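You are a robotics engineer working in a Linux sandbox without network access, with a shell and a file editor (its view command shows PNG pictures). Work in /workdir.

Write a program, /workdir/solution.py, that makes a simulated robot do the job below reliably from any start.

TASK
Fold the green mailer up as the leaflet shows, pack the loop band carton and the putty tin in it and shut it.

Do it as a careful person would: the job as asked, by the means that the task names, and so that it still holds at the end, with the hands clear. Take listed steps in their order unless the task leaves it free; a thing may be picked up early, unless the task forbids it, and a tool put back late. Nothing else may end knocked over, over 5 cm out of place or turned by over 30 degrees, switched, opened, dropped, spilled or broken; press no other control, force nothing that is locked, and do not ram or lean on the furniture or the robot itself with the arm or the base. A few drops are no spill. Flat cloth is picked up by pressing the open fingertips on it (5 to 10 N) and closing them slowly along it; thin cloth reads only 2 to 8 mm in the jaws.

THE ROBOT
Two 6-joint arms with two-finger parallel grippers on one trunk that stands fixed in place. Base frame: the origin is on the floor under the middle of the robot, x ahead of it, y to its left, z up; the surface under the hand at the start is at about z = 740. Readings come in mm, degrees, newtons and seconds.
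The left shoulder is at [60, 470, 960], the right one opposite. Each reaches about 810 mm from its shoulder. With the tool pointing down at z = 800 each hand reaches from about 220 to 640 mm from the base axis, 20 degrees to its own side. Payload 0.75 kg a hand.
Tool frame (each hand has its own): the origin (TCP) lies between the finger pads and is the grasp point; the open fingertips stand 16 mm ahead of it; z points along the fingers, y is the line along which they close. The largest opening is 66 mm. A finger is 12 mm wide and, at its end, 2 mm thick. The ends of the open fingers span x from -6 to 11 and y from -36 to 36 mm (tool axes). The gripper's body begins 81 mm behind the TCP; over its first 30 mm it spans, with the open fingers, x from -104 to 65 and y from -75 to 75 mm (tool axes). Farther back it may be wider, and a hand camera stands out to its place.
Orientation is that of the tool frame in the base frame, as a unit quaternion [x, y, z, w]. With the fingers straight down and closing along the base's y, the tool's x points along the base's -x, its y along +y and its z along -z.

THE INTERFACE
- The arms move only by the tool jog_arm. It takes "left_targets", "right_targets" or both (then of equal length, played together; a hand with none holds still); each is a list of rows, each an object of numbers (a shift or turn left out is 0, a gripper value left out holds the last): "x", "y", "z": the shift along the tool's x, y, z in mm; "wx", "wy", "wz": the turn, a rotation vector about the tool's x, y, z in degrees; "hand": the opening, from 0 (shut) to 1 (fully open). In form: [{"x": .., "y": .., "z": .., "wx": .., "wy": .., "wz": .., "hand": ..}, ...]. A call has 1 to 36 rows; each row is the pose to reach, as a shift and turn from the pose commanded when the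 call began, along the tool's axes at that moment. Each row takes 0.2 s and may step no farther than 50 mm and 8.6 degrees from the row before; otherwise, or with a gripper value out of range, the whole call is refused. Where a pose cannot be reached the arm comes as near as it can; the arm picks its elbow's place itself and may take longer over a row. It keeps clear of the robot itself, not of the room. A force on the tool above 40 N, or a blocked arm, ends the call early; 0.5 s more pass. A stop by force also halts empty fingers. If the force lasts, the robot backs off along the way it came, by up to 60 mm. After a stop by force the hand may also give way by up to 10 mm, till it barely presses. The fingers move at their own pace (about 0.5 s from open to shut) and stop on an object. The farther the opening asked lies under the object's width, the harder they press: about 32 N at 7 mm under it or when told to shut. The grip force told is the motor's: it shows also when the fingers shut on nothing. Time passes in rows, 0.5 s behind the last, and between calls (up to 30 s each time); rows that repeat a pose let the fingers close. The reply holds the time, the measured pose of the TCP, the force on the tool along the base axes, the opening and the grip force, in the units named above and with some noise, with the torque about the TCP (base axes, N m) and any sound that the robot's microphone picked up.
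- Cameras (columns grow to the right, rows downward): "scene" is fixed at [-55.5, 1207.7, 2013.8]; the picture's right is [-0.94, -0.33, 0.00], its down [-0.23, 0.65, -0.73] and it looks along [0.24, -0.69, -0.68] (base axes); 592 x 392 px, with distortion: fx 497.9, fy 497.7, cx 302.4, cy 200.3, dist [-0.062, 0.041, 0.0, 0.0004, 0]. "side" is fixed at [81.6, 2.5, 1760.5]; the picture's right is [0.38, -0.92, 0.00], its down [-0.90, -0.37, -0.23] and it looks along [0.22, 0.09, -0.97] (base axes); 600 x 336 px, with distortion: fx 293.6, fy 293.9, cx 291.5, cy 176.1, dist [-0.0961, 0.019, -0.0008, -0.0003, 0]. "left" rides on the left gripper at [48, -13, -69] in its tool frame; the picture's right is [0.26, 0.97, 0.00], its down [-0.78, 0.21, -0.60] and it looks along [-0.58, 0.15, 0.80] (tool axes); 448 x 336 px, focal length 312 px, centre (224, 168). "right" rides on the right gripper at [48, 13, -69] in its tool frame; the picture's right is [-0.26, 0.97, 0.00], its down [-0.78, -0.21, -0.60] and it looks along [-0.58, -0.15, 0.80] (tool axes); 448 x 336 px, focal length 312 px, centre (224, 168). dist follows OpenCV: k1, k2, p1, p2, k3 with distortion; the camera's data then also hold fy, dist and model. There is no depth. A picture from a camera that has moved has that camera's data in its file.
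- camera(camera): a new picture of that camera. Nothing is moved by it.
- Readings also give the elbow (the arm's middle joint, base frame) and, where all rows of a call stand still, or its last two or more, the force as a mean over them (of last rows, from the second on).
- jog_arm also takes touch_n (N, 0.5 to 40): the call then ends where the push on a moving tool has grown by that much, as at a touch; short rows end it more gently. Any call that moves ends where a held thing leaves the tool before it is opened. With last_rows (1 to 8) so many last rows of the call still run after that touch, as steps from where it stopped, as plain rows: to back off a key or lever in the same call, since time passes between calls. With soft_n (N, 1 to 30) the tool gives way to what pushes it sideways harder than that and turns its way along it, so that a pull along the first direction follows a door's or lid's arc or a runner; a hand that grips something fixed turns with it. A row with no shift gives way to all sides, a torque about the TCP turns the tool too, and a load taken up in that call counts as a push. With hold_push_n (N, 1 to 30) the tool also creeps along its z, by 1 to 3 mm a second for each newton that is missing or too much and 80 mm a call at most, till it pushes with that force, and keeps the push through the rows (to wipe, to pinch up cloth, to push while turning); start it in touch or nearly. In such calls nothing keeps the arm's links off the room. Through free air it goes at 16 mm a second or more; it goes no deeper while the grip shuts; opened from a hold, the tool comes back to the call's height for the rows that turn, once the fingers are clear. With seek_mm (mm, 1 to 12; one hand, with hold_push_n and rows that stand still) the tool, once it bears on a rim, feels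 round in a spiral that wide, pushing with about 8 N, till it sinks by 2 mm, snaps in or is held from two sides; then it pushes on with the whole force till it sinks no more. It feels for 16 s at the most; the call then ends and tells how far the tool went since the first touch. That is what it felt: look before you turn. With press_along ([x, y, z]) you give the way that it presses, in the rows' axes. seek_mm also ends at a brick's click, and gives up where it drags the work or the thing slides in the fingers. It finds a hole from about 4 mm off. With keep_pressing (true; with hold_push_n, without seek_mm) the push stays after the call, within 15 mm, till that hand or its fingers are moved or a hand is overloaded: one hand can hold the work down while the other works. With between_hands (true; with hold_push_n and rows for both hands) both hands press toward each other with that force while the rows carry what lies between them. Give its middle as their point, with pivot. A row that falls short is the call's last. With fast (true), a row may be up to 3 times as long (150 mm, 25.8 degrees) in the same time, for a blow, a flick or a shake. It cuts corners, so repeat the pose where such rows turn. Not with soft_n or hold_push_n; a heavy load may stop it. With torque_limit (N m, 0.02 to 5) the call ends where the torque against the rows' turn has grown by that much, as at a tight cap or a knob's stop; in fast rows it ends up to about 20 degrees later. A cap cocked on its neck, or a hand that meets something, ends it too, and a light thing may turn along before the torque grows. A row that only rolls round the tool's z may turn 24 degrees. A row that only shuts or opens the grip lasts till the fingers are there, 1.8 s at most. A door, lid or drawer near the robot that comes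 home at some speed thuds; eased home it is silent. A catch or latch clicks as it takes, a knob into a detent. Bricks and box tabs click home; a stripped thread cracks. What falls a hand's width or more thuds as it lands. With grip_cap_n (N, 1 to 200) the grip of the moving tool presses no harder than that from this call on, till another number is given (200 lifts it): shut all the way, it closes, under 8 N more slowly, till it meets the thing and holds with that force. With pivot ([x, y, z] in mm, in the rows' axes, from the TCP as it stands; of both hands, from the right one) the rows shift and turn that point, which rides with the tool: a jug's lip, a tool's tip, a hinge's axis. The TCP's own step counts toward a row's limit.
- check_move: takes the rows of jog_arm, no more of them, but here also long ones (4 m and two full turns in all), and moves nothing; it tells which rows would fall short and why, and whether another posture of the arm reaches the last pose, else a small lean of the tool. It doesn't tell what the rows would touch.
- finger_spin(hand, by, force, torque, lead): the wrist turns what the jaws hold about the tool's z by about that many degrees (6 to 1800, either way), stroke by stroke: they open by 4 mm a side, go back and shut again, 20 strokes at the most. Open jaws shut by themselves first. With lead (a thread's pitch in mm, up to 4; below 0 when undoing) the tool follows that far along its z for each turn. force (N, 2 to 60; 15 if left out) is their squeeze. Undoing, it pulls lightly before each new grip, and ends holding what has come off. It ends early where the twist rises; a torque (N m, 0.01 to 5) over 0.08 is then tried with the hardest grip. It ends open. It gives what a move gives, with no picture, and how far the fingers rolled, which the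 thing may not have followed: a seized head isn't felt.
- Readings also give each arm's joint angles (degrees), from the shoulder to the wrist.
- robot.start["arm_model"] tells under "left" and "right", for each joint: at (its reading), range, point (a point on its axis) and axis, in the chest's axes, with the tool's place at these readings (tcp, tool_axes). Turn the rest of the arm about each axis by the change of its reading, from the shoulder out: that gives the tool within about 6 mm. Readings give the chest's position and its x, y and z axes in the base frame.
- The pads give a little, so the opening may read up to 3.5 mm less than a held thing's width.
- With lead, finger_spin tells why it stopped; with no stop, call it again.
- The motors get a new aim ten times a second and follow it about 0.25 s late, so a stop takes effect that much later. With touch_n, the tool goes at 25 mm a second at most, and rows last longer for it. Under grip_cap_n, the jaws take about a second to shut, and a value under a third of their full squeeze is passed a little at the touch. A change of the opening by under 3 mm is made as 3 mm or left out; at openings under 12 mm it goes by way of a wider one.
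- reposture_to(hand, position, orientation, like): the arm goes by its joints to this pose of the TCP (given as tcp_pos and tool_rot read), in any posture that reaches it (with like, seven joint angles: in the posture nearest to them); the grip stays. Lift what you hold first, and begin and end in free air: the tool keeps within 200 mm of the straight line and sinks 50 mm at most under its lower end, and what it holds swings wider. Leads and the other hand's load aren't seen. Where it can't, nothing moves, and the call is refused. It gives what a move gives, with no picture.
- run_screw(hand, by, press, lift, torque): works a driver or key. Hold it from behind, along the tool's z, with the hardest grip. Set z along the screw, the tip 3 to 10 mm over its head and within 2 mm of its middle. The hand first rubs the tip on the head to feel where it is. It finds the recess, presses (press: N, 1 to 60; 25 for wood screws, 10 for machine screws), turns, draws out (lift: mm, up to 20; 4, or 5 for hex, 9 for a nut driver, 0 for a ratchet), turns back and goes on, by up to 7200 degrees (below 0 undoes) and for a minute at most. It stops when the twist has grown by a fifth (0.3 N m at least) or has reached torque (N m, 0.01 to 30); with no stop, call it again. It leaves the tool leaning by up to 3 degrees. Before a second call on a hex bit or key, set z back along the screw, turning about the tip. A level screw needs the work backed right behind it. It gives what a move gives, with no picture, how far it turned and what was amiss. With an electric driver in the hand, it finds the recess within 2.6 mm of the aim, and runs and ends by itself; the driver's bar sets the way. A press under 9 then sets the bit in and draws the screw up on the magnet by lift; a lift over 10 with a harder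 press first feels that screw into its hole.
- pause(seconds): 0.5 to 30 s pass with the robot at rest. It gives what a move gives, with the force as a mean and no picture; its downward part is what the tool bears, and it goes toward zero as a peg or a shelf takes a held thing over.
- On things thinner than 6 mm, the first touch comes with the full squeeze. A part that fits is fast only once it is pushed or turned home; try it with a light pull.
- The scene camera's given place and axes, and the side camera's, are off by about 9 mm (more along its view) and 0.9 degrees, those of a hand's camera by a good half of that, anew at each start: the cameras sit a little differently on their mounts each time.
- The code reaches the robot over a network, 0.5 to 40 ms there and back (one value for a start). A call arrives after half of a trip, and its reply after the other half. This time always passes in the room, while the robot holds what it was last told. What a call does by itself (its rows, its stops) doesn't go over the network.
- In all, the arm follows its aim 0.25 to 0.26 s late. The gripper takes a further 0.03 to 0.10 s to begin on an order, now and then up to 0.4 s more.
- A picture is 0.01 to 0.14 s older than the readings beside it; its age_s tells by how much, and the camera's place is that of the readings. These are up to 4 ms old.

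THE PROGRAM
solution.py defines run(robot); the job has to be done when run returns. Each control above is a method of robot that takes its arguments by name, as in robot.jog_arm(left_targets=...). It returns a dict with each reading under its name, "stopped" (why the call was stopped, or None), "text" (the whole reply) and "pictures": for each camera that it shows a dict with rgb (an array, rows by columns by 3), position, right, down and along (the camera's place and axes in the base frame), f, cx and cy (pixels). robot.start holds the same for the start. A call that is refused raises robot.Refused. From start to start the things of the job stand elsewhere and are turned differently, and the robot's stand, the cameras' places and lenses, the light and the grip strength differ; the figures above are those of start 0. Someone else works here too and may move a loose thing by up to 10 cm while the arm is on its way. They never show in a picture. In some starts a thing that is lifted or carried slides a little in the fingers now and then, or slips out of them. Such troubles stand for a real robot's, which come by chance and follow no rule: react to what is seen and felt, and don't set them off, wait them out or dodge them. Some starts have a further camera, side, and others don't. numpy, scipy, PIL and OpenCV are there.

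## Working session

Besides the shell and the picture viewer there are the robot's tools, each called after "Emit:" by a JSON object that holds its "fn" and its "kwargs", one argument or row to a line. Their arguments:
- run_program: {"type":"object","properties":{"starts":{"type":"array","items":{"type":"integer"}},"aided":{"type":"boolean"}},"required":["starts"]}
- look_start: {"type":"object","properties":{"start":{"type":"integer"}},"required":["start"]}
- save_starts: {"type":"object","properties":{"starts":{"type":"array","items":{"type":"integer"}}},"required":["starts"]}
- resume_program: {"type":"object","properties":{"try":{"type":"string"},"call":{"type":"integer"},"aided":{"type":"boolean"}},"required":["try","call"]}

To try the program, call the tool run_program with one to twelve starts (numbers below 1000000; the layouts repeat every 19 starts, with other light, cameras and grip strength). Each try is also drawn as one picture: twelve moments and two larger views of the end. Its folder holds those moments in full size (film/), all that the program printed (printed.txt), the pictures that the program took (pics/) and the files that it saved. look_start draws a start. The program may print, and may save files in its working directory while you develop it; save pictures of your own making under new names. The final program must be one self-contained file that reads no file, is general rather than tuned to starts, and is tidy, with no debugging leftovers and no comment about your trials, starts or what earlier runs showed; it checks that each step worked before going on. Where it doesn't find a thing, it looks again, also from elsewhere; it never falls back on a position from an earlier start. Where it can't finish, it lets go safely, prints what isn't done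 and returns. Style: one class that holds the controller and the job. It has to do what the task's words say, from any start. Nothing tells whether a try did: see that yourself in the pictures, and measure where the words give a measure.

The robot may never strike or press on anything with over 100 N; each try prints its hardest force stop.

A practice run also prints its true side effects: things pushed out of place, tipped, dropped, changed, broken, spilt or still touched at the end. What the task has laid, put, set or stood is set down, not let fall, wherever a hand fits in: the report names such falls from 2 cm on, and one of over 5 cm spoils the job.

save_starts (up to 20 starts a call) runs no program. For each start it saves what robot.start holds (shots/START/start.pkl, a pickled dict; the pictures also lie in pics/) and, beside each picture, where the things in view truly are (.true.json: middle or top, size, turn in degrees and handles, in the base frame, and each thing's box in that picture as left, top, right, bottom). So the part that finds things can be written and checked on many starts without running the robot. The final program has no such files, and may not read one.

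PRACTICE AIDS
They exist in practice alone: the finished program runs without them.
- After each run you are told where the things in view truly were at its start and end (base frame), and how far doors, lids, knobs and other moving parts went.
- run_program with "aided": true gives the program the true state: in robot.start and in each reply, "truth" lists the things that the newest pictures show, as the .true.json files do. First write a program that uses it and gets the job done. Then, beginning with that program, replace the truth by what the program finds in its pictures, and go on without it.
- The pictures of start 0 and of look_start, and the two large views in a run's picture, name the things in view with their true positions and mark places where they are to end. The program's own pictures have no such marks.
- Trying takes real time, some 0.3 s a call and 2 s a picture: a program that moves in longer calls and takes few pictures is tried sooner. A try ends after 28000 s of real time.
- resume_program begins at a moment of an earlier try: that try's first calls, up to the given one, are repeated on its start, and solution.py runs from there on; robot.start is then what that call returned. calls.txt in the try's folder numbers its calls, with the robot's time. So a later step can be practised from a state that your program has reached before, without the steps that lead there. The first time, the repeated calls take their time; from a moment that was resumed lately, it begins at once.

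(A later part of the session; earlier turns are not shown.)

```bash
cd /workdir && cat src/a_head.py src/b_arm.py
```

```text
"""Folds the green mailer, packs the carton and the tin in it and shuts it.

Lengths are in mm, forces in N. Mailer frame: origin under the middle of the floor, u toward the
lid, v to the left, w up. The pose of a hand is the point between its fingertips and its tool axes.
"""
import re
from collections import namedtuple

import cv2
import numpy as np
from scipy import ndimage
from scipy.optimize import least_squares
from scipy.spatial.transform import Rotation

HANDS = ('left', 'right')
SIDE = {'left': 1, 'right': -1}
OTHER = {'left': 'right', 'right': 'left'}
TABLE, TABLE_FRICTION = 740.0, 0.35
X, Y, Z = np.eye(3)

# The arms: lengths, the joint ranges that are used, and how far the soft joints (degrees) yield to a torque (N m).
UPPER_ARM, FOREARM, HAND_LENGTH = np.array([60.0, 0.0, 300.0]), 300.0, 199.7
JOINT_MIN = np.radians([-173, -102, 17, -173, 4, -173])
JOINT_MAX = np.radians([173, 68, 176, 173, 124, 173])
JOINT_SAG = np.array([0.0, 0.14, 0.21, 0.4, 0.35, 0.5])
JOINT_GIVE = np.array([0.72, 0.18, 0.21, 0.8, 0.45, 0.8])
JOINT_BIAS = np.array([-0.06, 0.05, 0.0, 0.04, 0.17, 0.0])
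JOINT_DRAG = np.array([0.12, 0.25, 0.33, 0.13, 0.19, 0.13])

# The fingers in the tool frame: the point between their tips, and the outline of one that is open.
TIP = np.array([3.9, 0.0, 16.0])
OPENING = 66.0
FINGER_LINES = np.array([[(-9.67, 35.24, -10), (-1.05, 33, 16)], [(-1.05, 33, 16), (8.91, 33, 16)],
                         [(8.91, 34.67, 16), (14.49, 45.26, -10)]])

# The hand as blocks in its tool frame (rail, camera, housing, motor), and points all over it.
HAND_PARTS = np.array([[(-22, -75, -111), (22, 75, -81)], [(25, -32, -105), (68, 32, -60)],
                       [(-104, -32, -155), (-45, 32, -95)], [(-38, -38, -235), (38, 38, -111)]], float)
HAND_HULL = np.array([(x, y, z) for part in HAND_PARTS for x in part[:, 0] for y in part[:, 1] for z in part[:, 2]])
HAND_SKIN = np.vstack([np.stack(np.meshgrid(*np.linspace(*part, 5).T), -1).reshape(-1, 3) for part in HAND_PARTS])
FINGER_SKIN = np.array([(x, side, 16 - s) for s in range(0, 66, 5) for x in (-1 - 0.33 * s, 9 + 0.22 * s)
                        for side in (-1, 1)])

# The edge of the stand that the arms are on, and how far outward and upward a free path may bulge.
STAND_FRONT, STAND_TOP = 175.0, 835.0
DETOURS = [(0, 0), (30, 0), (0, 30), (60, 0), (50, 50), (0, 80), (110, 20), (100, 100)]

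# Where the mailer lies (x, y, heading) while it is flat, while its front wall is raised, and from then on.
FLAT_STATION, FRONT_STATION, STATION = np.array([(295.0, 20.0, 11.0), (413.0, 8.0, -1.0), (400.0, 0.0, 0.0)])

# Views of the flat blank: u, v of the spot looked at, distance, tilt, heading and roll of the hand.
SURVEY_VIEWS = [(70, 20, 380, 0, 0, 0), (40, 110, 300, -10, 0, 60), (0, 170, 240, 0, 0, 95), (30, 140, 240, 25, 50, -10),
                (120, 60, 300, 20, 0, 10), (60, 40, 260, 15, 0, -60), (60, 140, 220, 20, -50, 40),
                (90, 120, 190, -10, 0, -20)]

# The left half of the flat blank's outline.
CARD = 3.0
HALF_OUTLINE = [
    (-113, 0), (-116.2, 8.5), (-124.1, 11.2), (-124.1, 95), (-122.1, 95), (-120, 127.1), (-106.2, 152),
    (-67.5, 152), (-65, 149), (-65, 95), (-61.7, 98.3), (-62.6, 161.3), (-58.5, 161.3), (-55.4, 228.5),
    (-45, 228.5), (-43, 229.7), (-22, 229.7), (-20, 228.5), (20, 228.5), (22, 229.7), (43, 229.7),
    (45, 228.5), (55.4, 228.5), (58.5, 161.3), (62.6, 161.3), (61.7, 98.3), (65, 95), (65, 149),
    (67.5, 152), (106.2, 152), (120, 127.1), (122.1, 95), (124.1, 95), (124.1, 87.2), (127.5, 87.2),
    (129.5, 98.4), (138.5, 112.3), (153.3, 125.7), (177.4, 140.7), (218.6, 140.7), (237.5, 87.2),
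    (244.5, 87.4), (244.5, 82.2), (281.4, 82.2), (290, 79.4), (297.1, 73.2), (301, 63.4), (301, 0)]
OUTLINE = np.array(HALF_OUTLINE + [(u, -v) for u, v in HALF_OUTLINE[-2:0:-1]], float)

# The panels: the one that each hangs on, its crease (a point and the way outward) and its outline when flat.
Panel = namedtuple('Panel', 'parent crease outward outline')
PANELS = {
    'floor': Panel(None, (0, 0), (1, 0), [(-61.5, -98.3), (61.5, -98.3), (61.5, 98.3), (-61.5, 98.3)]),
    'front': Panel('floor', (-61.5, 0), (-1, 0), [
        (-61.5, 95), (-124.1, 95), (-124.1, 11.2), (-116.2, 8.5), (-113, 0), (-116.2, -8.5), (-124.1, -11.2),
        (-124.1, -95), (-61.5, -95)]),
    'back': Panel('floor', (61.5, 0), (1, 0), [(61.5, -95), (124.5, -95), (124.5, 95), (61.5, 95)]),
    'lid': Panel('back', (124.5, 0), (1, 0), [(124.5, -87.2), (244.2, -87.2), (244.2, 87.2), (124.5, 87.2)]),
    'flap': Panel('lid', (244.2, 0), (1, 0), [
        (244.2, -82.2), (281.4, -82.2), (290, -79.4), (297.1, -73.2), (301, -63.4), (301, 63.4), (297.1, 73.2),
        (290, 79.4), (281.4, 82.2), (244.2, 82.2)])}
for _hand in HANDS:
    for _name, _parent, _v, _outline in (
            ('front ear', 'front', 95, [(-65, 95), (-65, 149), (-67.5, 152), (-106.2, 152), (-120, 127.1), (-122.1, 95)]),
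            ('back ear', 'back', 95, [(122.1, 95), (120, 127.1), (106.2, 152), (67.5, 152), (65, 149), (65, 95)]),
            ('wall', 'floor', 98.3, [(61.7, 98.3), (62.6, 161.3), (-62.6, 161.3), (-61.7, 98.3)]),
            ('rim', _hand + ' wall', 161.3, [(58.5, 161.3), (58.2, 168.2), (-58.2, 168.2), (-58.5, 161.3)]),
            ('lining', _hand + ' rim', 168.2, [(58.2, 168.2), (55.4, 228.5), (-55.4, 228.5), (-58.2, 168.2)]),
            ('wing', 'lid', 87.2, [(237.5, 87.2), (218.6, 140.7), (177.4, 140.7), (153.3, 125.7), (138.5, 112.3),
                                   (129.5, 98.4), (127.5, 87.2)])):
        PANELS[f'{_hand} {_name}'] = Panel(_parent, (0, SIDE[_hand] * _v), (0, SIDE[_hand]),
                                           [(u, SIDE[_hand] * v) for u, v in _outline[::SIDE[_hand]]])

BOUNDS = np.array([[(*np.min(p.outline, 0), 0), (*np.max(p.outline, 0), CARD)] for p in PANELS.values()])
CORNERS = np.array([(*corner, CARD / 2) for panel in PANELS.values() for corner in panel.outline])
CORNER_PANELS = np.array([k for k, panel in enumerate(PANELS.values()) for _ in panel.outline])

# The blank in cells of a quarter of a millimetre: 2 on its green face, 1 on its cut edge.
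SHEET_CORNER = np.array([-130.0, -235.0])
SHEET = cv2.fillPoly(np.zeros((1880, 1750), np.uint8), [np.int32(np.round(4 * (OUTLINE - SHEET_CORNER)))], 1)
SHEET += cv2.erode(SHEET, np.ones((5, 5), np.uint8))

# Rolling a side in: angle of the wall and of the two creases on its top, slope and tilt of the hand, force,
# and how far the outer finger stays from the wall.
LIFT_PATH = [(15, 18, 45, 0, 1), (30, 28, 48, 0, 1), (50, 38, 62, 0, 1.5), (68, 50, 78, 15, 2), (82, 65, 86, 28, 2),
             (89, 80, 90, 30, 2.5)]
CATCH_PATH = np.array([(24, 112, 30, 5), (55, 108, 58, 12), (70, 106, 72, 19), (90, 104, 90, 30)])
TUCK_PATH = [(90, 105, 90, 30, 3, 11), (90, 130, 96, 28, 3, 2), (90, 150, 102, 28, 2, 2), (90, 162, 105, 28, 1, 2)]

# Tucking the flap in: angle of the flap and of the lid, force.
SHUT_PATH = [(80, 40, 2), (100, 45, 4), (120, 50, 4.5), (120, 58, 3.5), (114, 66, 2.5), (110, 72, 2.5)]

# How a side may stand: rolled in, or sprung back.
SIDE_PARTS = (' wall', ' rim', ' lining')
SIDE_STATES = [(90, 88, 92)] + [(wall, roll / 2, roll / 2) for wall in range(0, 73, 6) for roll in range(0, 151, 15)]

# How the lid may stand after the flap was pushed at the front wall: with the flap inside it, or outside.
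LID_STATES = ([{'lid': lid, 'flap': 90 + 0.65 * (90 - lid)} for lid in range(62, 92, 4)]
              + [{'lid': lid, 'flap': flap} for lid in range(30, 85, 6) for flap in (45, 55, 65)])

# The things to pack: width, corners, the turns that leave it alike, how far off its middle it is gripped,
# its place in the mailer, and places beside the work where it can wait.
Item = namedtuple('Item', 'name width corners alike offset berth spots')
ITEM_HEIGHT, STRIPE = 19.0, 17.0
CARTON = Item('loop band carton', 50.0,
              np.array([(u, v, w) for u in (-50, 50) for v in (-25, 25) for w in (0, ITEM_HEIGHT)]),
              180, 15.0, (2, 36), ((290, 362), (290, 420), (260, 345)))
TIN = Item('putty tin', 56.0,
           np.array([(28 * np.cos(a), 28 * np.sin(a), w) for a in np.radians(range(0, 360, 15)) for w in (0, ITEM_HEIGHT)]),
           30, 0.0, (-10, 36), ((588, 258), (285, 325), (588, 310)))
PRINT_SPOTS = np.array([(side * u, v, ITEM_HEIGHT) for side in (1, -1) for u in (7, 21, 35, 46, 48.5, 51.5, 54)
                        for v in (-29, -26.5, -23.5, -21, -14, -3, 4, 6.5, 9.5, 12, 21, 23.5, 26.5, 29)])
SEARCH_SPOTS = [(330, 330), (500, 300), (300, 450), (480, 450), (300, 170), (520, 130), (640, 300)]
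COMPASS = np.array([(np.cos(a), np.sin(a)) for a in np.radians(np.arange(0, 360, 7.5))])

Pose = namedtuple('Pose', 'p R gap push', defaults=(None, (0.0, 0.0, 0.0)))


class Failed(Exception):
    """A step that cannot be finished."""


def unit(v):
    v = np.asarray(v, float)
    return v / np.linalg.norm(v)


def sin(degrees):
    return np.sin(np.radians(degrees))


def cos(degrees):
    return np.cos(np.radians(degrees))


def turn(rotvec):
    """The matrix of a rotation vector given in degrees."""
    return cv2.Rodrigues(np.radians(np.asarray(rotvec, float)))[0]


def rotvec(R):
    return Rotation.from_matrix(R).as_rotvec(degrees=True)


def tool_axes(fingers, back):
    """Tool axes from the way the fingers point and, roughly, the side that the camera is on."""
    z = unit(fingers)
    x = unit(back - z * (z @ back))
    return np.column_stack([x, np.cross(z, x), z])


def raised(pose, height):
    return pose._replace(p=pose.p + height * Z)


def folded(name, angles):
    """The turn and the shift that take a panel from the flat blank to its place at these crease angles."""
    panel = PANELS[name]
    if panel.parent is None:
        return np.eye(3), np.zeros(3)
    R, shift = folded(panel.parent, angles)
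    fold = turn(angles.get(name, 0.0) * np.array([panel.outward[1], -panel.outward[0], 0]))
    crease = np.array([*panel.crease, CARD / 2])
    return R @ fold, shift + R @ (crease - fold @ crease)


def between(name, low, high):
    """The guesses for a crease that may stand anywhere in a range."""
    return [{name: angle} for angle in np.arange(low, high + 1, 4.0)]


def about_y(a):
    c, s = np.cos(a), np.sin(a)
    return np.array([[c, 0, s], [0, 1, 0], [-s, 0, c]])


def about_z(a):
    c, s = np.cos(a), np.sin(a)
    return np.array([[c, -s, 0], [s, c, 0], [0, 0, 1]])


def shoulder(hand):
    return np.array([60.0, 470.0 * SIDE[hand], 960.0])


def forward(hand, q):
    """TCP, tool axes, joint axes and a point on each axis, for the joint angles q (radians)."""
    side, base = SIDE[hand], shoulder(hand)
    waist = about_z(-side * q[0])
    upper = waist @ about_y(q[1])
    fore = upper @ about_y(q[2])
    rolled = fore @ about_z(-side * q[3])
    R = rolled @ about_y(q[4]) @ about_z(-side * q[5])
    elbow = base + upper @ UPPER_ARM
    wrist = elbow + fore[:, 2] * FOREARM
    axes = np.array([-side * Z, waist[:, 1], waist[:, 1], -side * fore[:, 2], rolled[:, 1], -side * R[:, 2]])
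    return wrist + R[:, 2] * HAND_LENGTH, R, axes, np.array([base, base, elbow, wrist, wrist, wrist])


def inverse(hand, p, R):
    """The joint angles for a pose of the TCP, with elbow up and wrist down; None if out of reach."""
    side, wrist = SIDE[hand], p - R[:, 2] * HAND_LENGTH - shoulder(hand)
    upper, kink = np.linalg.norm(UPPER_ARM), np.arctan2(UPPER_ARM[0], UPPER_ARM[2])
    stretch = (wrist @ wrist - upper ** 2 - FOREARM ** 2) / (2 * upper * FOREARM)
    if abs(stretch) > 1:
        return None
    bend, heading = np.arccos(stretch), np.arctan2(wrist[1], wrist[0])
    lift = (np.arctan2(np.hypot(*wrist[:2]), wrist[2])
            - np.arctan2(FOREARM * np.sin(bend), upper + FOREARM * np.cos(bend)))
    M = (about_z(heading) @ about_y(lift + bend)).T @ R
    return np.array([-side * heading, lift - kink, bend + kink, -side * np.arctan2(M[1, 2], M[0, 2]),
                     np.arccos(np.clip(M[2, 2], -1, 1)), -side * np.arctan2(M[2, 1], -M[2, 0])])


def past_stand(eye, points):
    """Which points on the table can be seen from eye, over the edge of the robot's stand."""
    share = min(1.0, (STAND_TOP - TABLE) / (eye[2] - TABLE))
    return np.minimum(points[:, 0], points[:, 0] + share * (eye[0] - points[:, 0])) > STAND_FRONT + 10


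def project(picture, place, axes, points):
    """The pixels of points, for a camera at place with the axes right, down and along as columns."""
    d = (points - place) @ axes
    x, y = np.moveaxis(d[..., :2] / np.maximum(d[..., 2:], 1.0), -1, 0)
    if 'dist' in picture:
        k1, k2, p1, p2, k3 = picture['dist']
        r = np.minimum(x * x + y * y, 3)
        gain = 1 + k1 * r + k2 * r * r + k3 * r ** 3
        x, y = x * gain + 2 * p1 * x * y + p2 * (r + 2 * x * x), y * gain + p1 * (r + 2 * y * y) + 2 * p2 * x * y
    return np.stack([picture['f'] * x + picture['cx'], picture.get('fy', picture['f']) * y + picture['cy']], -1)


def rays_of(picture, axes, pixels):
    """The unit directions in which a camera sees these pixels."""
    lens = np.array([[picture['f'], 0, picture['cx']], [0, picture.get('fy', picture['f']), picture['cy']], [0, 0, 1]])
    flat = cv2.undistortPoints(np.reshape(pixels, (-1, 1, 2)).astype(float), lens, np.array(picture.get('dist', [0.0] * 5)))
    rays = np.column_stack([flat[:, 0], np.ones(len(flat))]) @ axes.T
    return rays / np.linalg.norm(rays, axis=1)[:, None]


def camera_pose(picture):
    U, _, V = np.linalg.svd(np.array([picture['right'], picture['down'], picture['along']], float).T)
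    return np.array(picture['position'], float), U @ V


def sample(image, pixels, outside=0.0):
    return ndimage.map_coordinates(image, [pixels[..., 1], pixels[..., 0]], order=1, cval=outside)


def chroma(rgb):
    return rgb.astype(np.float32) @ np.float32([-0.5, 1, -0.5])


def greenness(rgb):
    f = cv2.GaussianBlur(rgb.astype(np.float32), (0, 0), 0.7)
    return (f[..., 1] - np.maximum(f[..., 0], f[..., 2] - 2)) / (f.mean(-1) + 12)


def tint(rgb, item):
    """How much each pixel has of the carton's yellow or the tin's red; above 1 it has that colour."""
    r, g, b = cv2.GaussianBlur(rgb.astype(np.float32), (0, 0), 0.7).transpose(2, 0, 1)
    if item is TIN:
        excess = (r - np.maximum(g, b) - np.maximum(g - b, 0)) / 0.16
    else:
        excess = (np.minimum(r, g) - b - 0.7 * np.abs(r - g)) / 0.26
    return excess / ((r + g + b) / 3 + 12) * (excess > 0.45 * ndimage.maximum_filter(excess, 5))


def patches(mask):
    """The pixels of each patch of a mask."""
    mask = ndimage.binary_opening(mask, np.ones((2, 2)))
    labels, count = ndimage.label(ndimage.binary_dilation(mask, iterations=3))
    found = (np.argwhere(mask & (labels == k + 1))[:, ::-1] for k in range(count))
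    return [patch for patch in found if len(patch) > 80]


def grid_search(score, start, spans):
    """The parameters, within spans of start, that score highest; score takes rows of them and a slack in pixels."""
    x, spans = np.array(start, float), np.array(spans, float)
< truncated lines 298-342 >
...fit[1])


def turns(axis, degrees):
    return Rotation.from_rotvec(np.outer(degrees, axis), degrees=True).as_matrix()


def edge_points(polygon, step):
    """Points along a polygon's sides and the direction of the side at each."""
    points, ways = [], []
    for a, b in zip(polygon, np.roll(polygon, -1, 0)):
        length = np.linalg.norm(b - a)
        if length >= 6:
            n = max(1, int((length - 4) / step))
            points.append(a + ((2 + (np.arange(n) + 0.5) / n * (length - 4)) / length)[:, None] * (b - a))
            ways.append(np.tile((b - a) / length, (n, 1)))
    return np.vstack(points), np.vstack(ways)


BORDERS = np.array([(k, *point, w, *way, 0) for k, panel in enumerate(PANELS.values())
                    for point, way in zip(*edge_points(np.array(panel.outline, float), 4.0)) for w in (0, CARD)])


def shaped(angles):
    """The turns and the shifts of all panels at these crease angles."""
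    return tuple(map(np.array, zip(*(folded(name, angles) for name in PANELS))))


def borders(shape, which=slice(None), along=0.0):
    """Points on the borders of the panels' faces, in the mailer's frame."""
    rows = BORDERS[which]
    turns, shifts = (a[rows[:, 0].astype(int)] for a in shape)
    return np.einsum('nij,nj->ni', turns, rows[:, 1:4] + along * rows[:, 4:]) + shifts


def cast(shape, place, rays):
    """For each ray: how far off it meets the card, and whether on a green face rather than a cut edge."""
    turns, shifts = shape
    starts, ways = np.einsum('pji,pj->pi', turns, place - shifts), (rays @ turns + 1e-9).astype(np.float32)
    a, b = ((BOUNDS[:, k] - starts).astype(np.float32)[:, None] / ways for k in (0, 1))
    near, far = np.minimum(a, b).max(-1), np.maximum(a, b).min(-1)
    panel, ray = np.nonzero((near < far) & (near > 0))
    reach = near[panel, ray, None] + (far - near)[panel, ray, None] * np.linspace(0, 1, 5)
    cells = np.int32(4 * (starts[panel, None, :2] + reach[..., None] * ways[panel, ray, None, :2] - SHEET_CORNER) + 0.5)
    sheet = SHEET[cells[..., 1], cells[..., 0]]
    reach = np.where(sheet > 0, reach, np.inf).min(1)
    order = np.argsort(-reach)
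    depth, green = np.full(len(rays), np.inf), np.zeros(len(rays), bool)
    depth[ray[order]], green[ray[order]] = reach[order], sheet[order, 0] == 2
    return depth, green


def edge_normals(picture, camera, points, ways, outward):
    """Pixels of edge points and the unit normals of the edges there, on the side of outward."""
    pixels = project(picture, *camera, points)
    along = project(picture, *camera, points + 0.5 * ways) - pixels
    normals = np.column_stack([-along[:, 1], along[:, 0]])
    normals *= np.sign((normals * (project(picture, *camera, points + 0.5 * outward) - pixels)).sum(1))[:, None]
    return pixels, normals / (np.linalg.norm(normals, axis=1)[:, None] + 1e-9)


def half_level(image, pixels, normals):
    """How far along the normals a nearby fall of the image lies, and how high it is."""
    profile = sample(image, pixels[:, None] + np.arange(-4, 4.1, 0.5)[:, None] * normals[:, None])
    high, low = profile[:, :3].mean(1), profile[:, -3:].mean(1)
    return 0.5 * ((profile[:, 2:-2] - low[:, None]) / (high - low + 1e-6)[:, None]).sum(1) - 3.25, high - low


class MailerPacker:
    """The controller of both arms and the job."""

    def __init__(self, robot):
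        self.robot = robot
        self.reading = robot.start
        self.command = {}
        self.drift = {hand: np.zeros(6) for hand in HANDS}
        self.aim = {}
        self.errors = {hand: np.zeros(18) for hand in HANDS}
        self.mount = {}
        self.clear_view = {}
        self.sightings = []
        self.box = None
        self.places = {}
        self.packed = []
        self.load = None
        self.clicks = 0
        self.angles = dict.fromkeys(list(PANELS)[1:], 0.0)
        for hand in HANDS:
            place, axes = camera_pose(robot.start['pictures'][hand])
            p, R = forward(hand, self.joints(hand))[:2]
            self.mount[hand] = R.T @ (place - p), R.T @ axes
            self.aim[hand] = self.pose(hand)

    # ---------------------------------------------------------------- where the hands truly are

    def joints(self, hand):
        R = Rotation.from_quat(self.reading[hand + '_tool_rot']).as_matrix()
        q = inverse(hand, np.array(self.reading[hand + '_tcp_pos'], float), R)
        return q if q is not None else np.radians(np.delete(self.reading[hand + '_joint angles'], 2))

    def true_tool(self, hand, q, errors=None):
        """The TCP and tool axes at the joint readings q, with the arm's errors taken out.

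        errors: six joint offsets, shift and turn of the arm's base, shift and turn of its camera.
        """
        e = self.errors[hand] if errors is None else errors
        p, R = forward(hand, q + np.radians(e[:6]))[:2]
        lean = turn(e[9:12])
        return shoulder(hand) + e[6:9] + lean @ (p - shoulder(hand)), lean @ R

    def true_camera(self, hand, q, errors=None):
        e = self.errors[hand] if errors is None else errors
        p, R = self.true_tool(hand, q, e)
        place, axes = self.mount[hand]
        return p + R @ (place + e[12:15]), R @ turn(e[15:18]) @ axes

    def pose(self, hand):
        p, R = self.true_tool(hand, self.joints(hand))
        return Pose(p + R @ TIP, R, self.reading[hand + '_gripper_width'])

    def joints_for(self, hand, pose):
        """The joint readings at which the hand truly has this pose; None if it cannot."""
        e = self.errors[hand]
        back = turn(-e[9:12])
        q = inverse(hand, shoulder(hand) + back @ (pose.p - pose.R @ TIP - shoulder(hand) - e[6:9]), back @ pose.R)
        if q is None:
            return None
        q = q - np.radians(e[:6])
        return q if (q > JOINT_MIN).all() and (q < JOINT_MAX).all() else None

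    @staticmethod
    def room(pose):
        """How far the hand's body is from the table, and the whole hand from the stand that the arms are on."""
        body = pose.p + (HAND_HULL - TIP) @ pose.R.T
        tips = pose.p + np.outer(np.sign(HAND_HULL[:, 1]) * (pose.gap / 2 + 2), pose.R[:, 1])
        points = np.linspace(tips, body, 13).reshape(-1, 3)
        return min(body[:, 2].min() - TABLE, np.maximum(points[:, 0] - STAND_FRONT, points[:, 2] - STAND_TOP).min())

    # ---------------------------------------------------------------- moving

    def order(self, control, **arguments):
        try:
            self.reading = getattr(self.robot, control)(**arguments)
        except self.robot.Refused as refusal:
            raise Failed(f'the robot refused a move: {refusal}') from refusal

    def wait(self, seconds):
        self.order('pause', seconds=seconds)

    @staticmethod
    def loads(hand, q, push):
        """The joint torques (N m) that bear the arm's weight, and those that make the push."""
        p, R, axes, points = forward(hand, q)
        masses = ((0.8, points[1:3].mean(0), 2), (0.75, points[2:4].mean(0), 3),
                  (0.9, points[3] + R @ [-15, 0, 75], 6))
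        weight = np.zeros(6)
        for mass, centre, n in masses:
            weight[:n] += 9.81e-3 * mass * np.cross(axes, centre - points)[:n, 2]
        return weight, 1e-3 * np.cross(axes, p + R @ TIP - points) @ np.asarray(push, float)

    def motor_pose(self, hand, q, push, drift):
        """What to command so that the soft, dragging joints come to rest at q."""
        weight, work = self.loads(hand, q, push)
        drag = JOINT_DRAG + np.array([0, 0.07 * abs(weight[1]), 0, 0, 0, 0])
        return forward(hand, q + np.radians(JOINT_BIAS + JOINT_SAG * weight + JOINT_GIVE * work + drag * drift))[:2]

    def anchor(self, hand):
        """Commands the present pose anew, so that later shifts start from a known command."""
        here = self.pose(hand)
        self.drift[hand] = np.zeros(6)
        p, R = self.motor_pose(hand, self.joints(hand), here.push, 0.0)
        self.order('reposture_to', hand=hand, position=p.tolist(), orientation=Rotation.from_matrix(R).as_quat().tolist())
        self.command[hand], self.aim[hand] = (p, R), here._replace(gap=self.aim[hand].gap)

    def steps(self, paths, speed, spin):
        """Both hands' paths cut into rows; a path that is shorter waits at its end."""
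        rows = {hand: [] for hand in paths}
        last = {hand: self.aim[hand] for hand in paths}
        for k in range(max(map(len, paths.values()))):
            goals = {hand: path[min(k, len(path) - 1)] for hand, path in paths.items()}
            turns = {hand: rotvec(last[hand].R.T @ goal.R) for hand, goal in goals.items()}
            n = max(max(np.linalg.norm(goal.p - last[hand].p) / speed, np.linalg.norm(turns[hand]) / spin)
                    for hand, goal in goals.items())
            n = max(1, int(np.ceil(5 * n - 1e-6)))
            for hand, goal in goals.items():
                a = last[hand]
                gap = a.gap if goal.gap is None else goal.gap
                for t in np.arange(1, n + 1) / n:
                    rows[hand].append(Pose(a.p + t * (goal.p - a.p), a.R @ turn(t * turns[hand]),
                                           a.gap + t * (gap - a.gap),
                                           (1 - t) * np.asarray(a.push) + t * np.asarray(goal.push)))
                last[hand] = rows[hand][-1]
        return rows

    def move(self, speed=150.0, spin=33.0, rest=0, **paths):
        """Takes the hands along straight pieces through lists of poses (mm/s, degrees/s)."""
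        paths = {hand: [path] if isinstance(path, Pose) else list(path) for hand, path in paths.items()}
        rows = {hand: poses + poses[-1:] * rest for hand, poses in self.steps(paths, speed, spin).items()}
        plan = {hand: self.motor_rows(hand, poses) for hand, poses in rows.items()}
        count, idle = len(next(iter(plan.values()))), {hand: self.aim[hand] for hand in HANDS if hand not in plan}
        for first in range(0, count, 36):
            stop = self.play({hand: plan[hand][first:first + 36] for hand in plan})
            if stop and 'left the tool' not in self.reading['text']:
                raise Failed('a hand met something on its way')
            if stop:
                done = min(first + stop, count - 1)
                return self.move(speed, spin, **idle, **{hand: poses[done:] for hand, poses in rows.items()})

    def motor_rows(self, hand, poses):
        drift, rows = self.drift[hand], []
        q = self.joints_for(hand, self.aim[hand])
        q = self.joints(hand) if q is None else q
        for pose in poses:
            before, q = q, self.joints_for(hand, pose)
            if q is None:
                raise Failed(f'the {hand} hand cannot reach {np.round(pose.p).tolist()}')
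            drift = np.clip(drift + np.degrees(q - before) / 0.15, -1, 1)
            rows.append((pose, drift, self.motor_pose(hand, q, pose.push, drift)))
        return rows

    def play(self, plan):
        """One call of jog_arm; gives the row at which it was stopped, or 0. A stop voids both hands' commands."""
        targets = {}
        for hand, rows in plan.items():
            p0, R0 = self.command[hand]
            targets[hand + '_targets'] = [
                dict(zip(('x', 'y', 'z', 'wx', 'wy', 'wz', 'hand'),
                         map(float, [*R0.T @ (p - p0), *rotvec(R0.T @ R), np.clip(pose.gap / OPENING, 0, 1)])))
                for pose, _, (p, R) in rows]
        self.order('jog_arm', **targets)
        self.clicks += self.reading['text'].count('click')
        stop = 0
        if self.reading['stopped'] or 'out of reach' in self.reading['text']:
            row = re.search(r'in row (\d+)', self.reading['text'])
            stop = min(int(row[1]) if row else 36, len(rows))
        for hand, rows in plan.items():
            self.aim[hand], self.drift[hand], self.command[hand] = rows[stop - 1]
        if stop:
            reason = self.reading['text']
            for hand in HANDS:
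                self.anchor(hand)
            self.reading = dict(self.reading, text=reason)
        return stop

    def swing(self, **goals):
        """Takes the hands to their goals through free air."""
        self.move(speed=190.0, spin=35.0, rest=1, **{hand: self.free_path(hand, goal) for hand, goal in goals.items()})

    def free_path(self, hand, goal):
        """A path on which the joints turn evenly, bulged outward or upward as far as the card needs it."""
        start, a, b = self.aim[hand], self.joints(hand), self.joints_for(hand, goal)
        if b is None:
            raise Failed(f'the {hand} hand cannot reach {np.round(goal.p).tolist()}')
        plain = []
        for t in np.linspace(0, 1, 7)[1:-1]:
            p, R = self.true_tool(hand, a + t * (b - a))
            p = p + R @ TIP
            plain.append(Pose(np.append(p[:2], max(p[2], min(start.p[2], goal.p[2]))), R, goal.gap))
        if self.box is None:
            return plain + [goal]
        enough, best = min(20, *self.card_room([start, goal]) - 2), (-np.inf, plain)
        for out, up in DETOURS:
            path = [pose._replace(p=pose.p + share * (out * SIDE[hand] * Y + up * Z))
                    for pose, share in zip(plain, (0.7, 1, 1, 1, 0.7))]
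            poses = self.steps({hand: path + [goal]}, 75, 30)[hand]
            if all(self.joints_for(hand, pose) is not None for pose in poses):
                room = self.card_room(poses).min()
                best = max(best, (min(room, enough) - 0.04 * (out + up), path), key=lambda choice: choice[0])
                if room >= enough:
                    break
        if out or up: self.note('detour', hand, best[1][2].p - plain[2].p, enough, best[0])
        return best[1] + [goal]

    # ---------------------------------------------------------------- the mailer's frame

    def at(self, u, v, w):
        return np.array([*self.box[:2], TABLE]) + self.way(u, v, w)

    def way(self, u, v, w):
        return about_z(np.radians(self.box[2])) @ np.array([u, v, w], float)

    def local(self, p):
        return (p - np.array([*self.box[:2], TABLE])) @ about_z(np.radians(self.box[2]))

    def on(self, name, point, angles):
        """Where a point of the flat blank is when the creases stand at these angles."""
        R, shift = folded(name, angles)
        return self.at(*R @ np.array(point, float) + shift)

    def card_room(self, poses, spared=0):
        """How far the hand is from the card at each pose; spared is a length of the fingertips to leave out."""
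        turns, shifts = shaped(self.angles)
        fingers, rooms = FINGER_SKIN[FINGER_SKIN[:, 2] <= 16 - spared], []
        for pose in poses:
            skin = np.vstack([HAND_SKIN, fingers * [1, 0.45 * pose.gap, 1]])
            flat = (self.local(pose.p + (skin - TIP) @ pose.R.T) - shifts[:, None]) @ turns
            rooms.append(np.linalg.norm(flat - np.clip(flat, BOUNDS[:, :1], BOUNDS[:, 1:]), axis=-1).min())
        return np.array(rooms)
```

```bash
cd /workdir && cat src/d_fold.py
```

```text
    # ---------------------------------------------------------------- ways to hold and to fold

    def finger(self, hand, point, slope, heading=0.0, gap=0.0, push=(0, 0, 0), roll=0.0):
        """The pose with the lower fingertip at a point of the mailer's frame.

        The hand comes from its own side, sloping down, turned toward the lid by heading. Its camera
        is on the side of the front wall, unless it is rolled about the fingers.
        """
        level = self.way(sin(heading), -SIDE[hand] * cos(heading), 0)
        fingers, upward = cos(slope) * level - sin(slope) * Z, sin(slope) * level + cos(slope) * Z
        R = tool_axes(fingers, SIDE[hand] * np.cross(Z, -level)) @ turn(SIDE[hand] * roll * Z)
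        return Pose(self.at(*point) + upward * gap / 2, R, gap, self.way(*push))

    def carried(self, pose, name, before, after):
        """The pose that a hand takes when the panel that it holds goes from one set of angles to another."""
        (R0, shift0), (R1, shift1) = folded(name, before), folded(name, after)
        frame = about_z(np.radians(self.box[2]))
        return pose._replace(p=self.at(*R1 @ R0.T @ (self.local(pose.p) - shift0) + shift1),
                             R=frame @ R1 @ R0.T @ frame.T @ pose.R)

    def press(self, **poses):
        """Lowers closed fingers to these poses on the card, and only then adds their push."""
        free = {hand: pose._replace(push=(0, 0, 0)) for hand, pose in poses.items()}
        self.move(**{hand: raised(pose, 8) for hand, pose in free.items()}, speed=100)
        self.move(**{hand: [raised(free[hand], 1), raised(pose, 1)] for hand, pose in poses.items()}, speed=25, rest=1)

    def let_up(self, hands, height=25):
        """Takes the push off fingers before lifting them, so that they drag nothing along."""
        paths = {}
        for hand in hands:
            aim = self.aim[hand]
            free = aim._replace(p=np.append(self.pose(hand).p[:2], aim.p[2]), push=(0, 0, 0))
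            self.aim[hand] = free._replace(push=(0, 0, aim.push[2]))
            paths[hand] = [self.aim[hand], free, free, raised(free, height)]
        self.move(**paths, speed=80)

    def slide(self, goal, hands=HANDS):
        """Takes the mailer to another place, with the hands that press on it or hold it."""
        start, aims = self.box.copy(), {hand: self.aim[hand] for hand in hands}
        paths = {hand: [] for hand in hands}
        for t in np.linspace(0, 1, 7):
            box = start + t * (goal - start)
            R = about_z(np.radians(box[2] - start[2]))
            for hand, aim in aims.items():
                p = np.append(box[:2], TABLE) + R @ (aim.p - np.append(start[:2], TABLE))
                paths[hand].append(aim._replace(p=p, R=R @ aim.R))
        for hand, path in paths.items():
            drags = [unit(b.p - a.p + 1e-9) * TABLE_FRICTION * -a.push[2] for a, b in zip(path, path[1:])]
            paths[hand] = [pose._replace(push=pose.push + drag) for pose, drag in zip(path, drags[:1] + drags)] + path[-1:]
        self.move(**paths, speed=48, spin=13, rest=1)
        self.box = np.array(goal, float)

    def hold(self, hand, holder, force, **others):
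        """Puts a hand down on the card to keep it in place, while the other hand gets ready."""
        self.swing(**{hand: raised(holder, 70)}, **others)
        self.press(**{hand: holder._replace(push=-force * Z)})

    def tip(self, hand):
        """Where the lower fingertip is, in the mailer's frame."""
        pose = self.pose(hand)
        return self.local(pose.p - pose.R[:, 1] * np.sign(pose.R[2, 1]) * self.aim[hand].gap / 2)

    def pry(self, hand, creases, edge, top, roll=0.0):
        """Lifts a flat panel's edge so far that its crease keeps it off the table; tells whether it came along.

        An upright finger is set on the table, slid against the edge and raised a little. That leaves
        a chink under the edge, which the finger, now leaning back, catches for the second lift.
        """
        helper, held = OTHER[hand], self.aim[OTHER[hand]]
        inward = -np.array([*PANELS[creases[-1]].outward, 0.0])
        heading, stand = 90 * inward[0], np.array([*edge, 0.5]) - 4 * inward

        def lifter(point, slope, force=0.0, down=0.0):
            return self.finger(hand, point, slope, heading, OPENING, force * inward - down * Z, roll)

        def meet_edge(slope):
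            self.move(**{hand: [lifter(stand + 4 * Z, slope), lifter(stand, slope), lifter(stand, slope, down=2.6)]},
                      speed=30, rest=1)
            table = self.tip(hand)[2]
            for lift, down in ((-0.5, 1.5), (-0.5, 0.0), (0.3, 0.0)):
                self.move(**{hand: lifter((*edge, table + lift), slope, 4, down)}, speed=20, rest=1)
                if (self.tip(hand) - stand) @ inward > 2:
                    break
            return np.append(self.tip(hand)[:2], table)

        self.move(**{hand: lifter(stand + 8 * Z, 80)}, speed=100)
        touch = meet_edge(80)
        for height in np.arange(3, 7.1):
            self.move(**{hand: lifter(touch + height * Z, 80, 4)}, speed=20)
            if self.tip(hand)[2] > touch[2] + 1 + len(creases):
                break
        easing = [lifter(touch + (2 + force / 4) * Z, 80, force) for force in (4, 4, 3, 2, 1, 0)]
        self.move(**{hand: easing + [lifter(stand + 2 * Z, 80)]}, speed=10)
        self.note('chink', height, self.tsum())
        touch = meet_edge(72)
        arc = []
        for bend in np.linspace(0, top, 7):
            R, shift = folded(creases[-1], dict.fromkeys(creases, bend))
            arc.append((touch + R @ [*edge, 0] + shift - [*edge, 0], max(72, 6 + bend * len(creases))))
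        forces = np.array([5.5, 5.5, 5.5, 5, 4, 3.5, 3]) * (1.0 if len(creases) == 1 else 0.7)
        self.move(**{hand: [lifter(*stop, force) for stop, force in zip(arc, forces)],
                     helper: held._replace(push=held.push - self.way(*2.5 * inward))}, speed=30, rest=2)
        end, slope = arc[-1]
        overrun = (self.tip(hand) - end) @ inward
        self.note('pry', (touch - stand) @ inward, self.tip(hand) - end, self.tsum())
        away = [(point - 2 * inward, slope) for point, slope in arc[-1:3:-1]]
        away.append((np.append(stand[:2], away[-1][0][2]) - 10 * inward, 72))
        self.move(**{hand: [lifter(*stop) for stop in away], helper: held}, speed=30)
        return overrun < 5

    def pry_up(self, *how):
        if not any(self.pry(*how) for _ in range(4)):
            raise Failed('the edge of the card could not be lifted')
        self.note('pried', self.tsum())

    def under(self, name, edge, angles, face, depth):
        """Where a fingertip is when a panel's edge bears on the finger, depth away from the tip.

        face is how steep that side of the finger is; a steeper panel bears on the tip itself.
        """
        R, shift = folded(name, angles)
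        outward = np.array([*PANELS[name].outward, 0.0])
        along = R @ outward
        if along @ outward > cos(face) and along[2] >= -0.5:
            along = cos(face) * outward + sin(face) * Z
        return R @ np.array([*edge, 0.0]) + shift - depth * along

    def withdraw(self, **lengths):
        """Draws the hands back along their fingers."""
        self.move(**{hand: self.aim[hand]._replace(p=self.aim[hand].p - length * self.aim[hand].R[:, 2], push=(0, 0, 0))
                     for hand, length in lengths.items()})

    def pinches(self, hand):
        return 0.5 < self.reading[hand + '_gripper_width'] < 8

    def pinch(self, **poses):
        """Shuts the fingers on the card."""
        self.move(**poses, rest=4)
        if not all(self.pinches(hand) for hand in poses):
            raise Failed('the fingers did not get hold of the card')

    def retreat(self):
        """Sets down what is carried, lets go of the card, draws the hands out and parks them."""
        for hand in HANDS:
            self.anchor(hand)
        if self.load:
            self.put_back()
        for hand in HANDS:
            here = self.aim[hand]
            if self.box is not None and here.p[2] < TABLE + 260 and abs(here.p[1]) < 300:
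                self.move(**{hand: here._replace(gap=20.0 if self.pinches(hand) else None)}, rest=3)
                self.withdraw(**{hand: 90})
        self.park()

    # ---------------------------------------------------------------- the steps of the leaflet

    def shift_mailer(self, goal):
        """Slides the mailer with two fingers on its floor; the one that has farther to go presses harder."""
        u, v, slope, heading = (52, 88, 68, -22) if self.angles['back'] < 30 else (-25, 82, 52, 8)
        poses = {hand: self.finger(hand, (u, v * SIDE[hand], CARD), slope, heading) for hand in HANDS}
        ways = {hand: [*goal[:2], TABLE] + turn(goal[2] * Z) @ self.local(pose.p) - pose.p for hand, pose in poses.items()}
        longest = max(map(np.linalg.norm, ways.values()))
        forces = {hand: 5 + (7 * np.linalg.norm(way) + 5 * max(-way[0], 0)) / longest for hand, way in ways.items()}
        self.swing(**{hand: raised(pose, 80) for hand, pose in poses.items()})
        self.press(**{hand: pose._replace(push=-forces[hand] * Z) for hand, pose in poses.items()})
        self.slide(goal)
        self.let_up(HANDS, 60)

    def raise_back(self):
        """Takes the lid by a wing and with it bends the back wall far over, so that it stays upright."""
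        def grip(back, force=0.0):
            lid = np.interp(back, (0, 90, 160), (0, -3, -10))
            wing = np.interp(back, (0, 20, 50, 91, 125, 147), (42, 35, 20, -3, -16, -30))
            fingers = -(sin(20) * X + cos(20) * Y)
            flat = Pose(self.at(*np.array([212, 140.7, CARD / 2]) + 16 * fingers),
                        tool_axes(self.way(*fingers), self.way(1, 0, 0)), 0.0,
                        self.way(-force * sin(back), 0, force * cos(back)))
            return self.carried(flat, 'left wing', {}, {'left wing': wing, 'back': back, 'lid': lid})

        def presser(back, force=0.0, off=0.0):
            tip = self.local(self.on('back', (114, -60, -1 - off), {'back': back}))
            return self.finger('right', tip, 65, -30, push=-force * Z)

        start = max(self.angles['back'], 0)
        if start < 5 and self.angles['left wing'] < 12:
            self.hold('right', self.finger('right', (190, -40, CARD), 58, 20), 13,
                      left=self.finger('left', (198, 145, 70), 80, 0, OPENING))
            self.pry_up('left', ['left wing'], (198, 140.7), 45)
            self.let_up(['right'], 70)
        taken = grip(start)
        if start < 5:
            upward = taken.R[:, 1] * np.sign(taken.R[2, 1])
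            entry = [Pose(self.at(212 + 0.36 * (v - 140), v, w) + 17 * upward, taken.R, 34.0)
                     for v, w in ((160, 45), (150, 12), (143, 3.5), (132, 4.5))]
        else:
            middle = (taken.p + self.on('left wing', (206, 126, 0), self.angles)) / 2
            entry = [Pose(middle - off * taken.R[:, 2], taken.R, OPENING) for off in (70, 30, 0)]
        self.hold('right', self.finger('right', (-30, -147, CARD), 51, 10), 8, left=entry[0])
        self.move(left=entry[1], speed=80)
        self.move(left=entry[2:] + [taken._replace(gap=34.0)], speed=25)
        self.pinch(left=taken)
        self.move(left=[grip(back, 1) for back in np.linspace(start, 65, 7)[1:]], speed=60, spin=25)
        self.slide(FRONT_STATION)
        self.move(left=[grip(back, 2) for back in (80, 95, 110, 125, 145)], speed=60, spin=25)
        if not self.pinches('left'):
            raise Failed('the lid slipped from the fingers')
        self.let_up(['right'], 40)
        self.withdraw(right=60)
        self.move(right=[presser(140, off=90), presser(140, off=15)])
        self.move(right=[presser(140), presser(140, 4)], speed=30)
        self.move(left=[grip(back, 1) for back in (150, 156, 162)],
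                  right=[presser(back, 12) for back in (148, 154, 160)], speed=20, rest=2)
        self.note('crushed', self.tsum())
        self.wait(15)
        self.move(left=[grip(back, 1) for back in (156, 148, 140)],
                  right=[presser(156, 4), presser(148), presser(140, off=15)], speed=30)
        self.move(right=presser(140, off=60))
        self.withdraw(right=110)
        self.swing(right=self.park_pose('right'))
        self.move(left=[grip(back) for back in (120, 100, 91)], speed=60, spin=25)
        self.note('back', self.tsum())
        self.move(left=self.aim['left']._replace(gap=40.0), rest=3)
        self.withdraw(left=60)
        self.angles.update({'back': 90.0, 'left wing': -4.0, 'left back ear': -30.0, 'right back ear': -30.0})

    def raise_front(self):
        """Gets a finger under the front wall and bends it far over, so that it stays upright."""
        def pusher(angle, force=0.0, off=0.0):
            tip = self.under('front', (-124.1, -50), {'front': angle}, 68, 11) - off * X
            slant = np.interp(angle, (40, 90, 155), (80, 105, 165))
            slope, heading = (np.interp(angle, (75, 150), ends) for ends in ((70, 56), (90, 75)))
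            return self.finger('left', np.append(tip[:2], max(tip[2], 2.0)), slope, heading, 36,
                               force * np.array([sin(slant), 0, cos(slant)]), 180)

        def sweep(stops, **how):
            self.move(left=[pusher(*stop) for stop in stops], **how,
                      right=[held._replace(push=held.push - pusher(*stop).push * [1, 1, 0]) for stop in stops])

        start, holder = max(15, self.angles['front'] - 5), self.finger('right', (16, -86, CARD), 47)
        if self.angles['front'] < 10:
            self.hold('right', self.finger('right', (4, -90, CARD), 46, -5), 16)
            self.swing(left=self.finger('left', (-128, -58, 70), 80, 90, OPENING, roll=180))
            self.pry_up('left', ['front'], (-124.1, -58), 45, 180)
            self.let_up(['right'])
            self.press(right=holder._replace(push=-14 * Z))
        else:
            self.hold('right', holder, 14)
            self.swing(left=raised(pusher(start, off=9), 70))
        held = self.aim['right']
        self.move(left=pusher(start, off=9), speed=80)
        angles = np.linspace(start, 156, 11)
        forces = np.interp(angles, (15, 45, 90, 135, 156), (2, 4, 4.5, 7, 11))
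        sweep([(start, 0), *zip(angles, forces)], speed=30, rest=2)
        self.note('crushed', self.tsum())
        self.wait(15)
        sweep([(145, 4), (135, 2), (120, 0), (105, 0), (90, 0)], speed=40)
        self.let_up(['right'], 15)
        self.withdraw(left=60, right=60)
        self.angles.update({'front': 88.0, 'left front ear': -12.0, 'right front ear': -12.0})

    def right_back(self, hand):
        """Pushes the lid from behind till the back wall is upright again."""
        def pusher(back, off=0.0, out=0.0):
            tip = self.on('flap', (262, (60 + out) * SIDE[hand], -5 - off), {**self.angles, 'back': back})
            return self.finger(hand, self.local(tip), 25, -15)

        now = self.angles['back']
        self.swing(**{hand: pusher(now, 30, 110)})
        self.move(**{hand: [pusher(now, 30), pusher(now), pusher(87.5)]}, speed=60, rest=2)
        self.note('righted', self.tsum())
        self.move(**{hand: [pusher(now, 30), pusher(now, 30, 130)]}, speed=100)
        self.angles['back'] = 87.0

    def fold_ear(self, hand, end, angle):
        """Sweeps an ear of the standing front or back wall in, this far, and lets it spring back."""
        name, side = f'{hand} {end} ear', SIDE[hand]
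        outward = 1 if end == 'back' else -1

        def pusher(bend, off=0.0, force=0.0):
            angles = {**self.angles, name: bend}
            R = folded(name, angles)[0]
            heading = np.interp(bend, (-40, 0, 60), (-26, -20, 20)) if end == 'back' else 20
            pose = self.finger(hand, (0, 0, 0), 42, heading, push=force * R[:, 2])
            normal = self.way(*R[:, 2])
            reach = 5 * abs(normal @ pose.R[:, 0]) + 2 * abs(normal @ pose.R[:, 1])
            return pose._replace(p=self.on(name, (76 * outward, 138 * side, -reach - off), angles))

        now = self.angles[name]
        ready = pusher(now, 16)
        wide = ready._replace(p=ready.p - 70 * ready.R[:, 2] + self.way(0, 60 * side, 0))
        self.swing(**{hand: wide})
        self.move(**{hand: [ready._replace(p=ready.p - 50 * ready.R[:, 2]), ready]}, speed=100)
        self.move(**{hand: [pusher(bend, force=max(bend, 0) / 120) for bend in np.linspace(now, angle, 13)]}, speed=50)
        self.wait(10)
        self.note('held', self.tsum())
        self.move(**{hand: [pusher(bend) for bend in np.linspace(angle, 60, 5)]}, speed=60)
        self.withdraw(**{hand: 90})
        self.angles[name] = 0.58 * angle

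    def clamp_pose(self, hand, angle, gap, back=0.0, push=(0, 0, 0)):
        pose = self.finger(hand, (-61.5, 58 * SIDE[hand], 50), 50, roll=90, push=push)
        pose = self.carried(pose, 'front', {'front': 90}, {'front': angle})
        return pose._replace(p=pose.p - back * pose.R[:, 2], gap=gap)

    def clamp(self, hand):
        """Takes the front wall by its top, stands it upright and presses the mailer down with it."""
        now = self.angles['front']
        self.swing(**{hand: self.clamp_pose(hand, now, 30, 80)})
        self.move(**{hand: self.clamp_pose(hand, now, 30)}, speed=80)
        self.pinch(**{hand: self.clamp_pose(hand, now, 0)})
        self.move(**{hand: self.clamp_pose(hand, 87, 0)}, speed=30)
        if np.abs(self.box - STATION).max() > 6:
            self.slide(STATION, [hand])
        self.move(**{hand: self.clamp_pose(hand, 87, 0, push=(0, 0, -12))}, rest=2)
        self.angles['front'] = 87

    def unclamp(self, hand):
        here = self.pose(hand)
        self.move(**{hand: [here._replace(gap=0.0)] * 2 + [here._replace(gap=30.0)]}, rest=3)
        self.withdraw(**{hand: 80})

    def roller(self, hand, wall, roll, slope, tilt, force=0.0, astride=0.0, off=0.0):
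        """The pose with the inner fingertip on the lining, when the wall and the two creases of its top stand so.

        With astride, the other finger stands outside the wall, that far from its top.
        """
        side, name = SIDE[hand], hand + ' lining'
        rim = min(0.7 * roll, 92)
        angles = {hand + ' wall': wall, hand + ' rim': rim, name: roll - rim}
        depth = np.interp(wall + roll, (0, 70, 195, 240), (8, 20, 18, 13))
        tip = self.under(name, (0, 228.5 * side), angles, slope + 22, depth)
        tip += off * np.array([0, side * sin(max(wall + roll, 90)), -cos(max(wall + roll, 90))])
        R = turn(-tilt * Y) @ turn((slope - 90) * side * X) @ tool_axes(-Z, -X)
        gap = 0.0
        if astride:
            outside = self.local(self.on(hand + ' wall', (0, 162.8 * side, -astride), angles))
            outside[0] = tip[0] - (outside[2] - tip[2]) * np.tan(np.radians(tilt))
            gap = min(OPENING, (outside - tip) @ R[:, 1] * side)
        R = turn(self.box[2] * Z) @ R
        return Pose(self.at(*tip[:2], max(tip[2], 3.0)) + side * R[:, 1] * gap / 2, R, gap,
                    self.way(*force * folded(name, angles)[0][:, 2]))

    def lift_side(self, hand):
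        """Gets a finger under a side's lining, lifts it till the wall stands and begins to turn it in."""
        side, creases = SIDE[hand], [hand + part for part in SIDE_PARTS]
        wall, roll = self.angles[creases[0]], self.angles[creases[1]] + self.angles[creases[2]]
        if wall < 10:
            self.swing(**{hand: self.finger(hand, (-10, 232 * side, 70), 80, 0, OPENING)})
            self.pry_up(hand, creases, (-10, 228.5 * side), 27)
        path = [(4, 8, 45, 0, 0)] + LIFT_PATH
        if wall >= 10:
            path = [(wall - 4, roll, *state[2:]) for state in path if state[0] <= wall][-1:] + [
                (state[0], max(state[1], roll), *state[2:]) for state in path if state[0] > wall]
            self.swing(**{hand: raised(self.roller(hand, *path[0][:4], off=25), 60)})
        self.move(**{hand: self.roller(hand, *path[0][:4], off=15)}, speed=80)
        self.move(**{hand: [self.roller(hand, *state) for state in path]}, speed=30)
        self.move(**{hand: self.roller(hand, *LIFT_PATH[-1], astride=15)}, speed=30)

    def catch_side(self, hand):
        """Takes a side that has sprung back between the fingers and stands its wall up again."""
        walls = np.linspace(np.clip(self.angles[hand + ' wall'] - 10, 24, 80), 90, 8)
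        states = np.array([np.interp(walls, CATCH_PATH[:, 0], column) for column in CATCH_PATH.T]).T
        path = [self.roller(hand, *state, astride=2) for state in states]
        self.swing(**{hand: path[0]._replace(p=path[0].p - 60 * path[0].R[:, 2])})
        self.move(**{hand: path}, speed=35, spin=20)
        self.note('caught', self.tsum())

    def tuck_side(self, hand):
        """Turns the lining down, squeezes its foot over the slots and leans the pinch, which drives the tabs in."""
        def pinch(slope, gap=0.0, force=0.0):
            pose = self.roller(hand, 90, 180, slope, 28, astride=1)
            return pose._replace(p=pose.p - (5 + 0.45 * (slope - 105)) * Z, gap=gap, push=force * pose.R[:, 2])

        self.move(**{hand: [self.roller(hand, *state) for state in TUCK_PATH]}, speed=30)
        self.note('rolled', self.tsum())
        for _ in range(3):
            self.move(**{hand: pinch(97, 25.0)}, rest=2, speed=20)
            self.move(**{hand: pinch(97)}, rest=5)
            self.note('pinched', self.tsum())
            for slope in (103, 108, 114):
                if self.clicks < 2:
                    self.move(**{hand: pinch(slope, force=8)}, rest=2, spin=12)
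                    self.note('leaned', self.clicks, self.tsum(), 'F', np.linalg.norm(self.reading[hand + '_ft_force']))
            loose = self.reading[hand + '_gripper_width'] + 5
            self.move(**{hand: self.aim[hand]._replace(gap=loose, push=(0, 0, 0))}, rest=2)
            if self.clicks >= 2:
                break
        self.move(**{hand: self.aim[hand]._replace(gap=40.0)}, rest=3)
        self.move(**{hand: self.aim[hand]._replace(p=self.aim[hand].p + self.way(-35, 0, 85))})
        self.angles.update({hand + part: 90.0 for part in (*SIDE_PARTS, ' front ear', ' back ear')})

    def seat_rim(self, hand):
        """Presses a rolled side home."""
        self.hold(hand, self.finger(hand, (-5, 90.5 * SIDE[hand], 68), 75, 90, roll=180), 29)
        self.note('seated', self.clicks, self.tip(hand), self.tsum())
        self.let_up([hand], 50)
```

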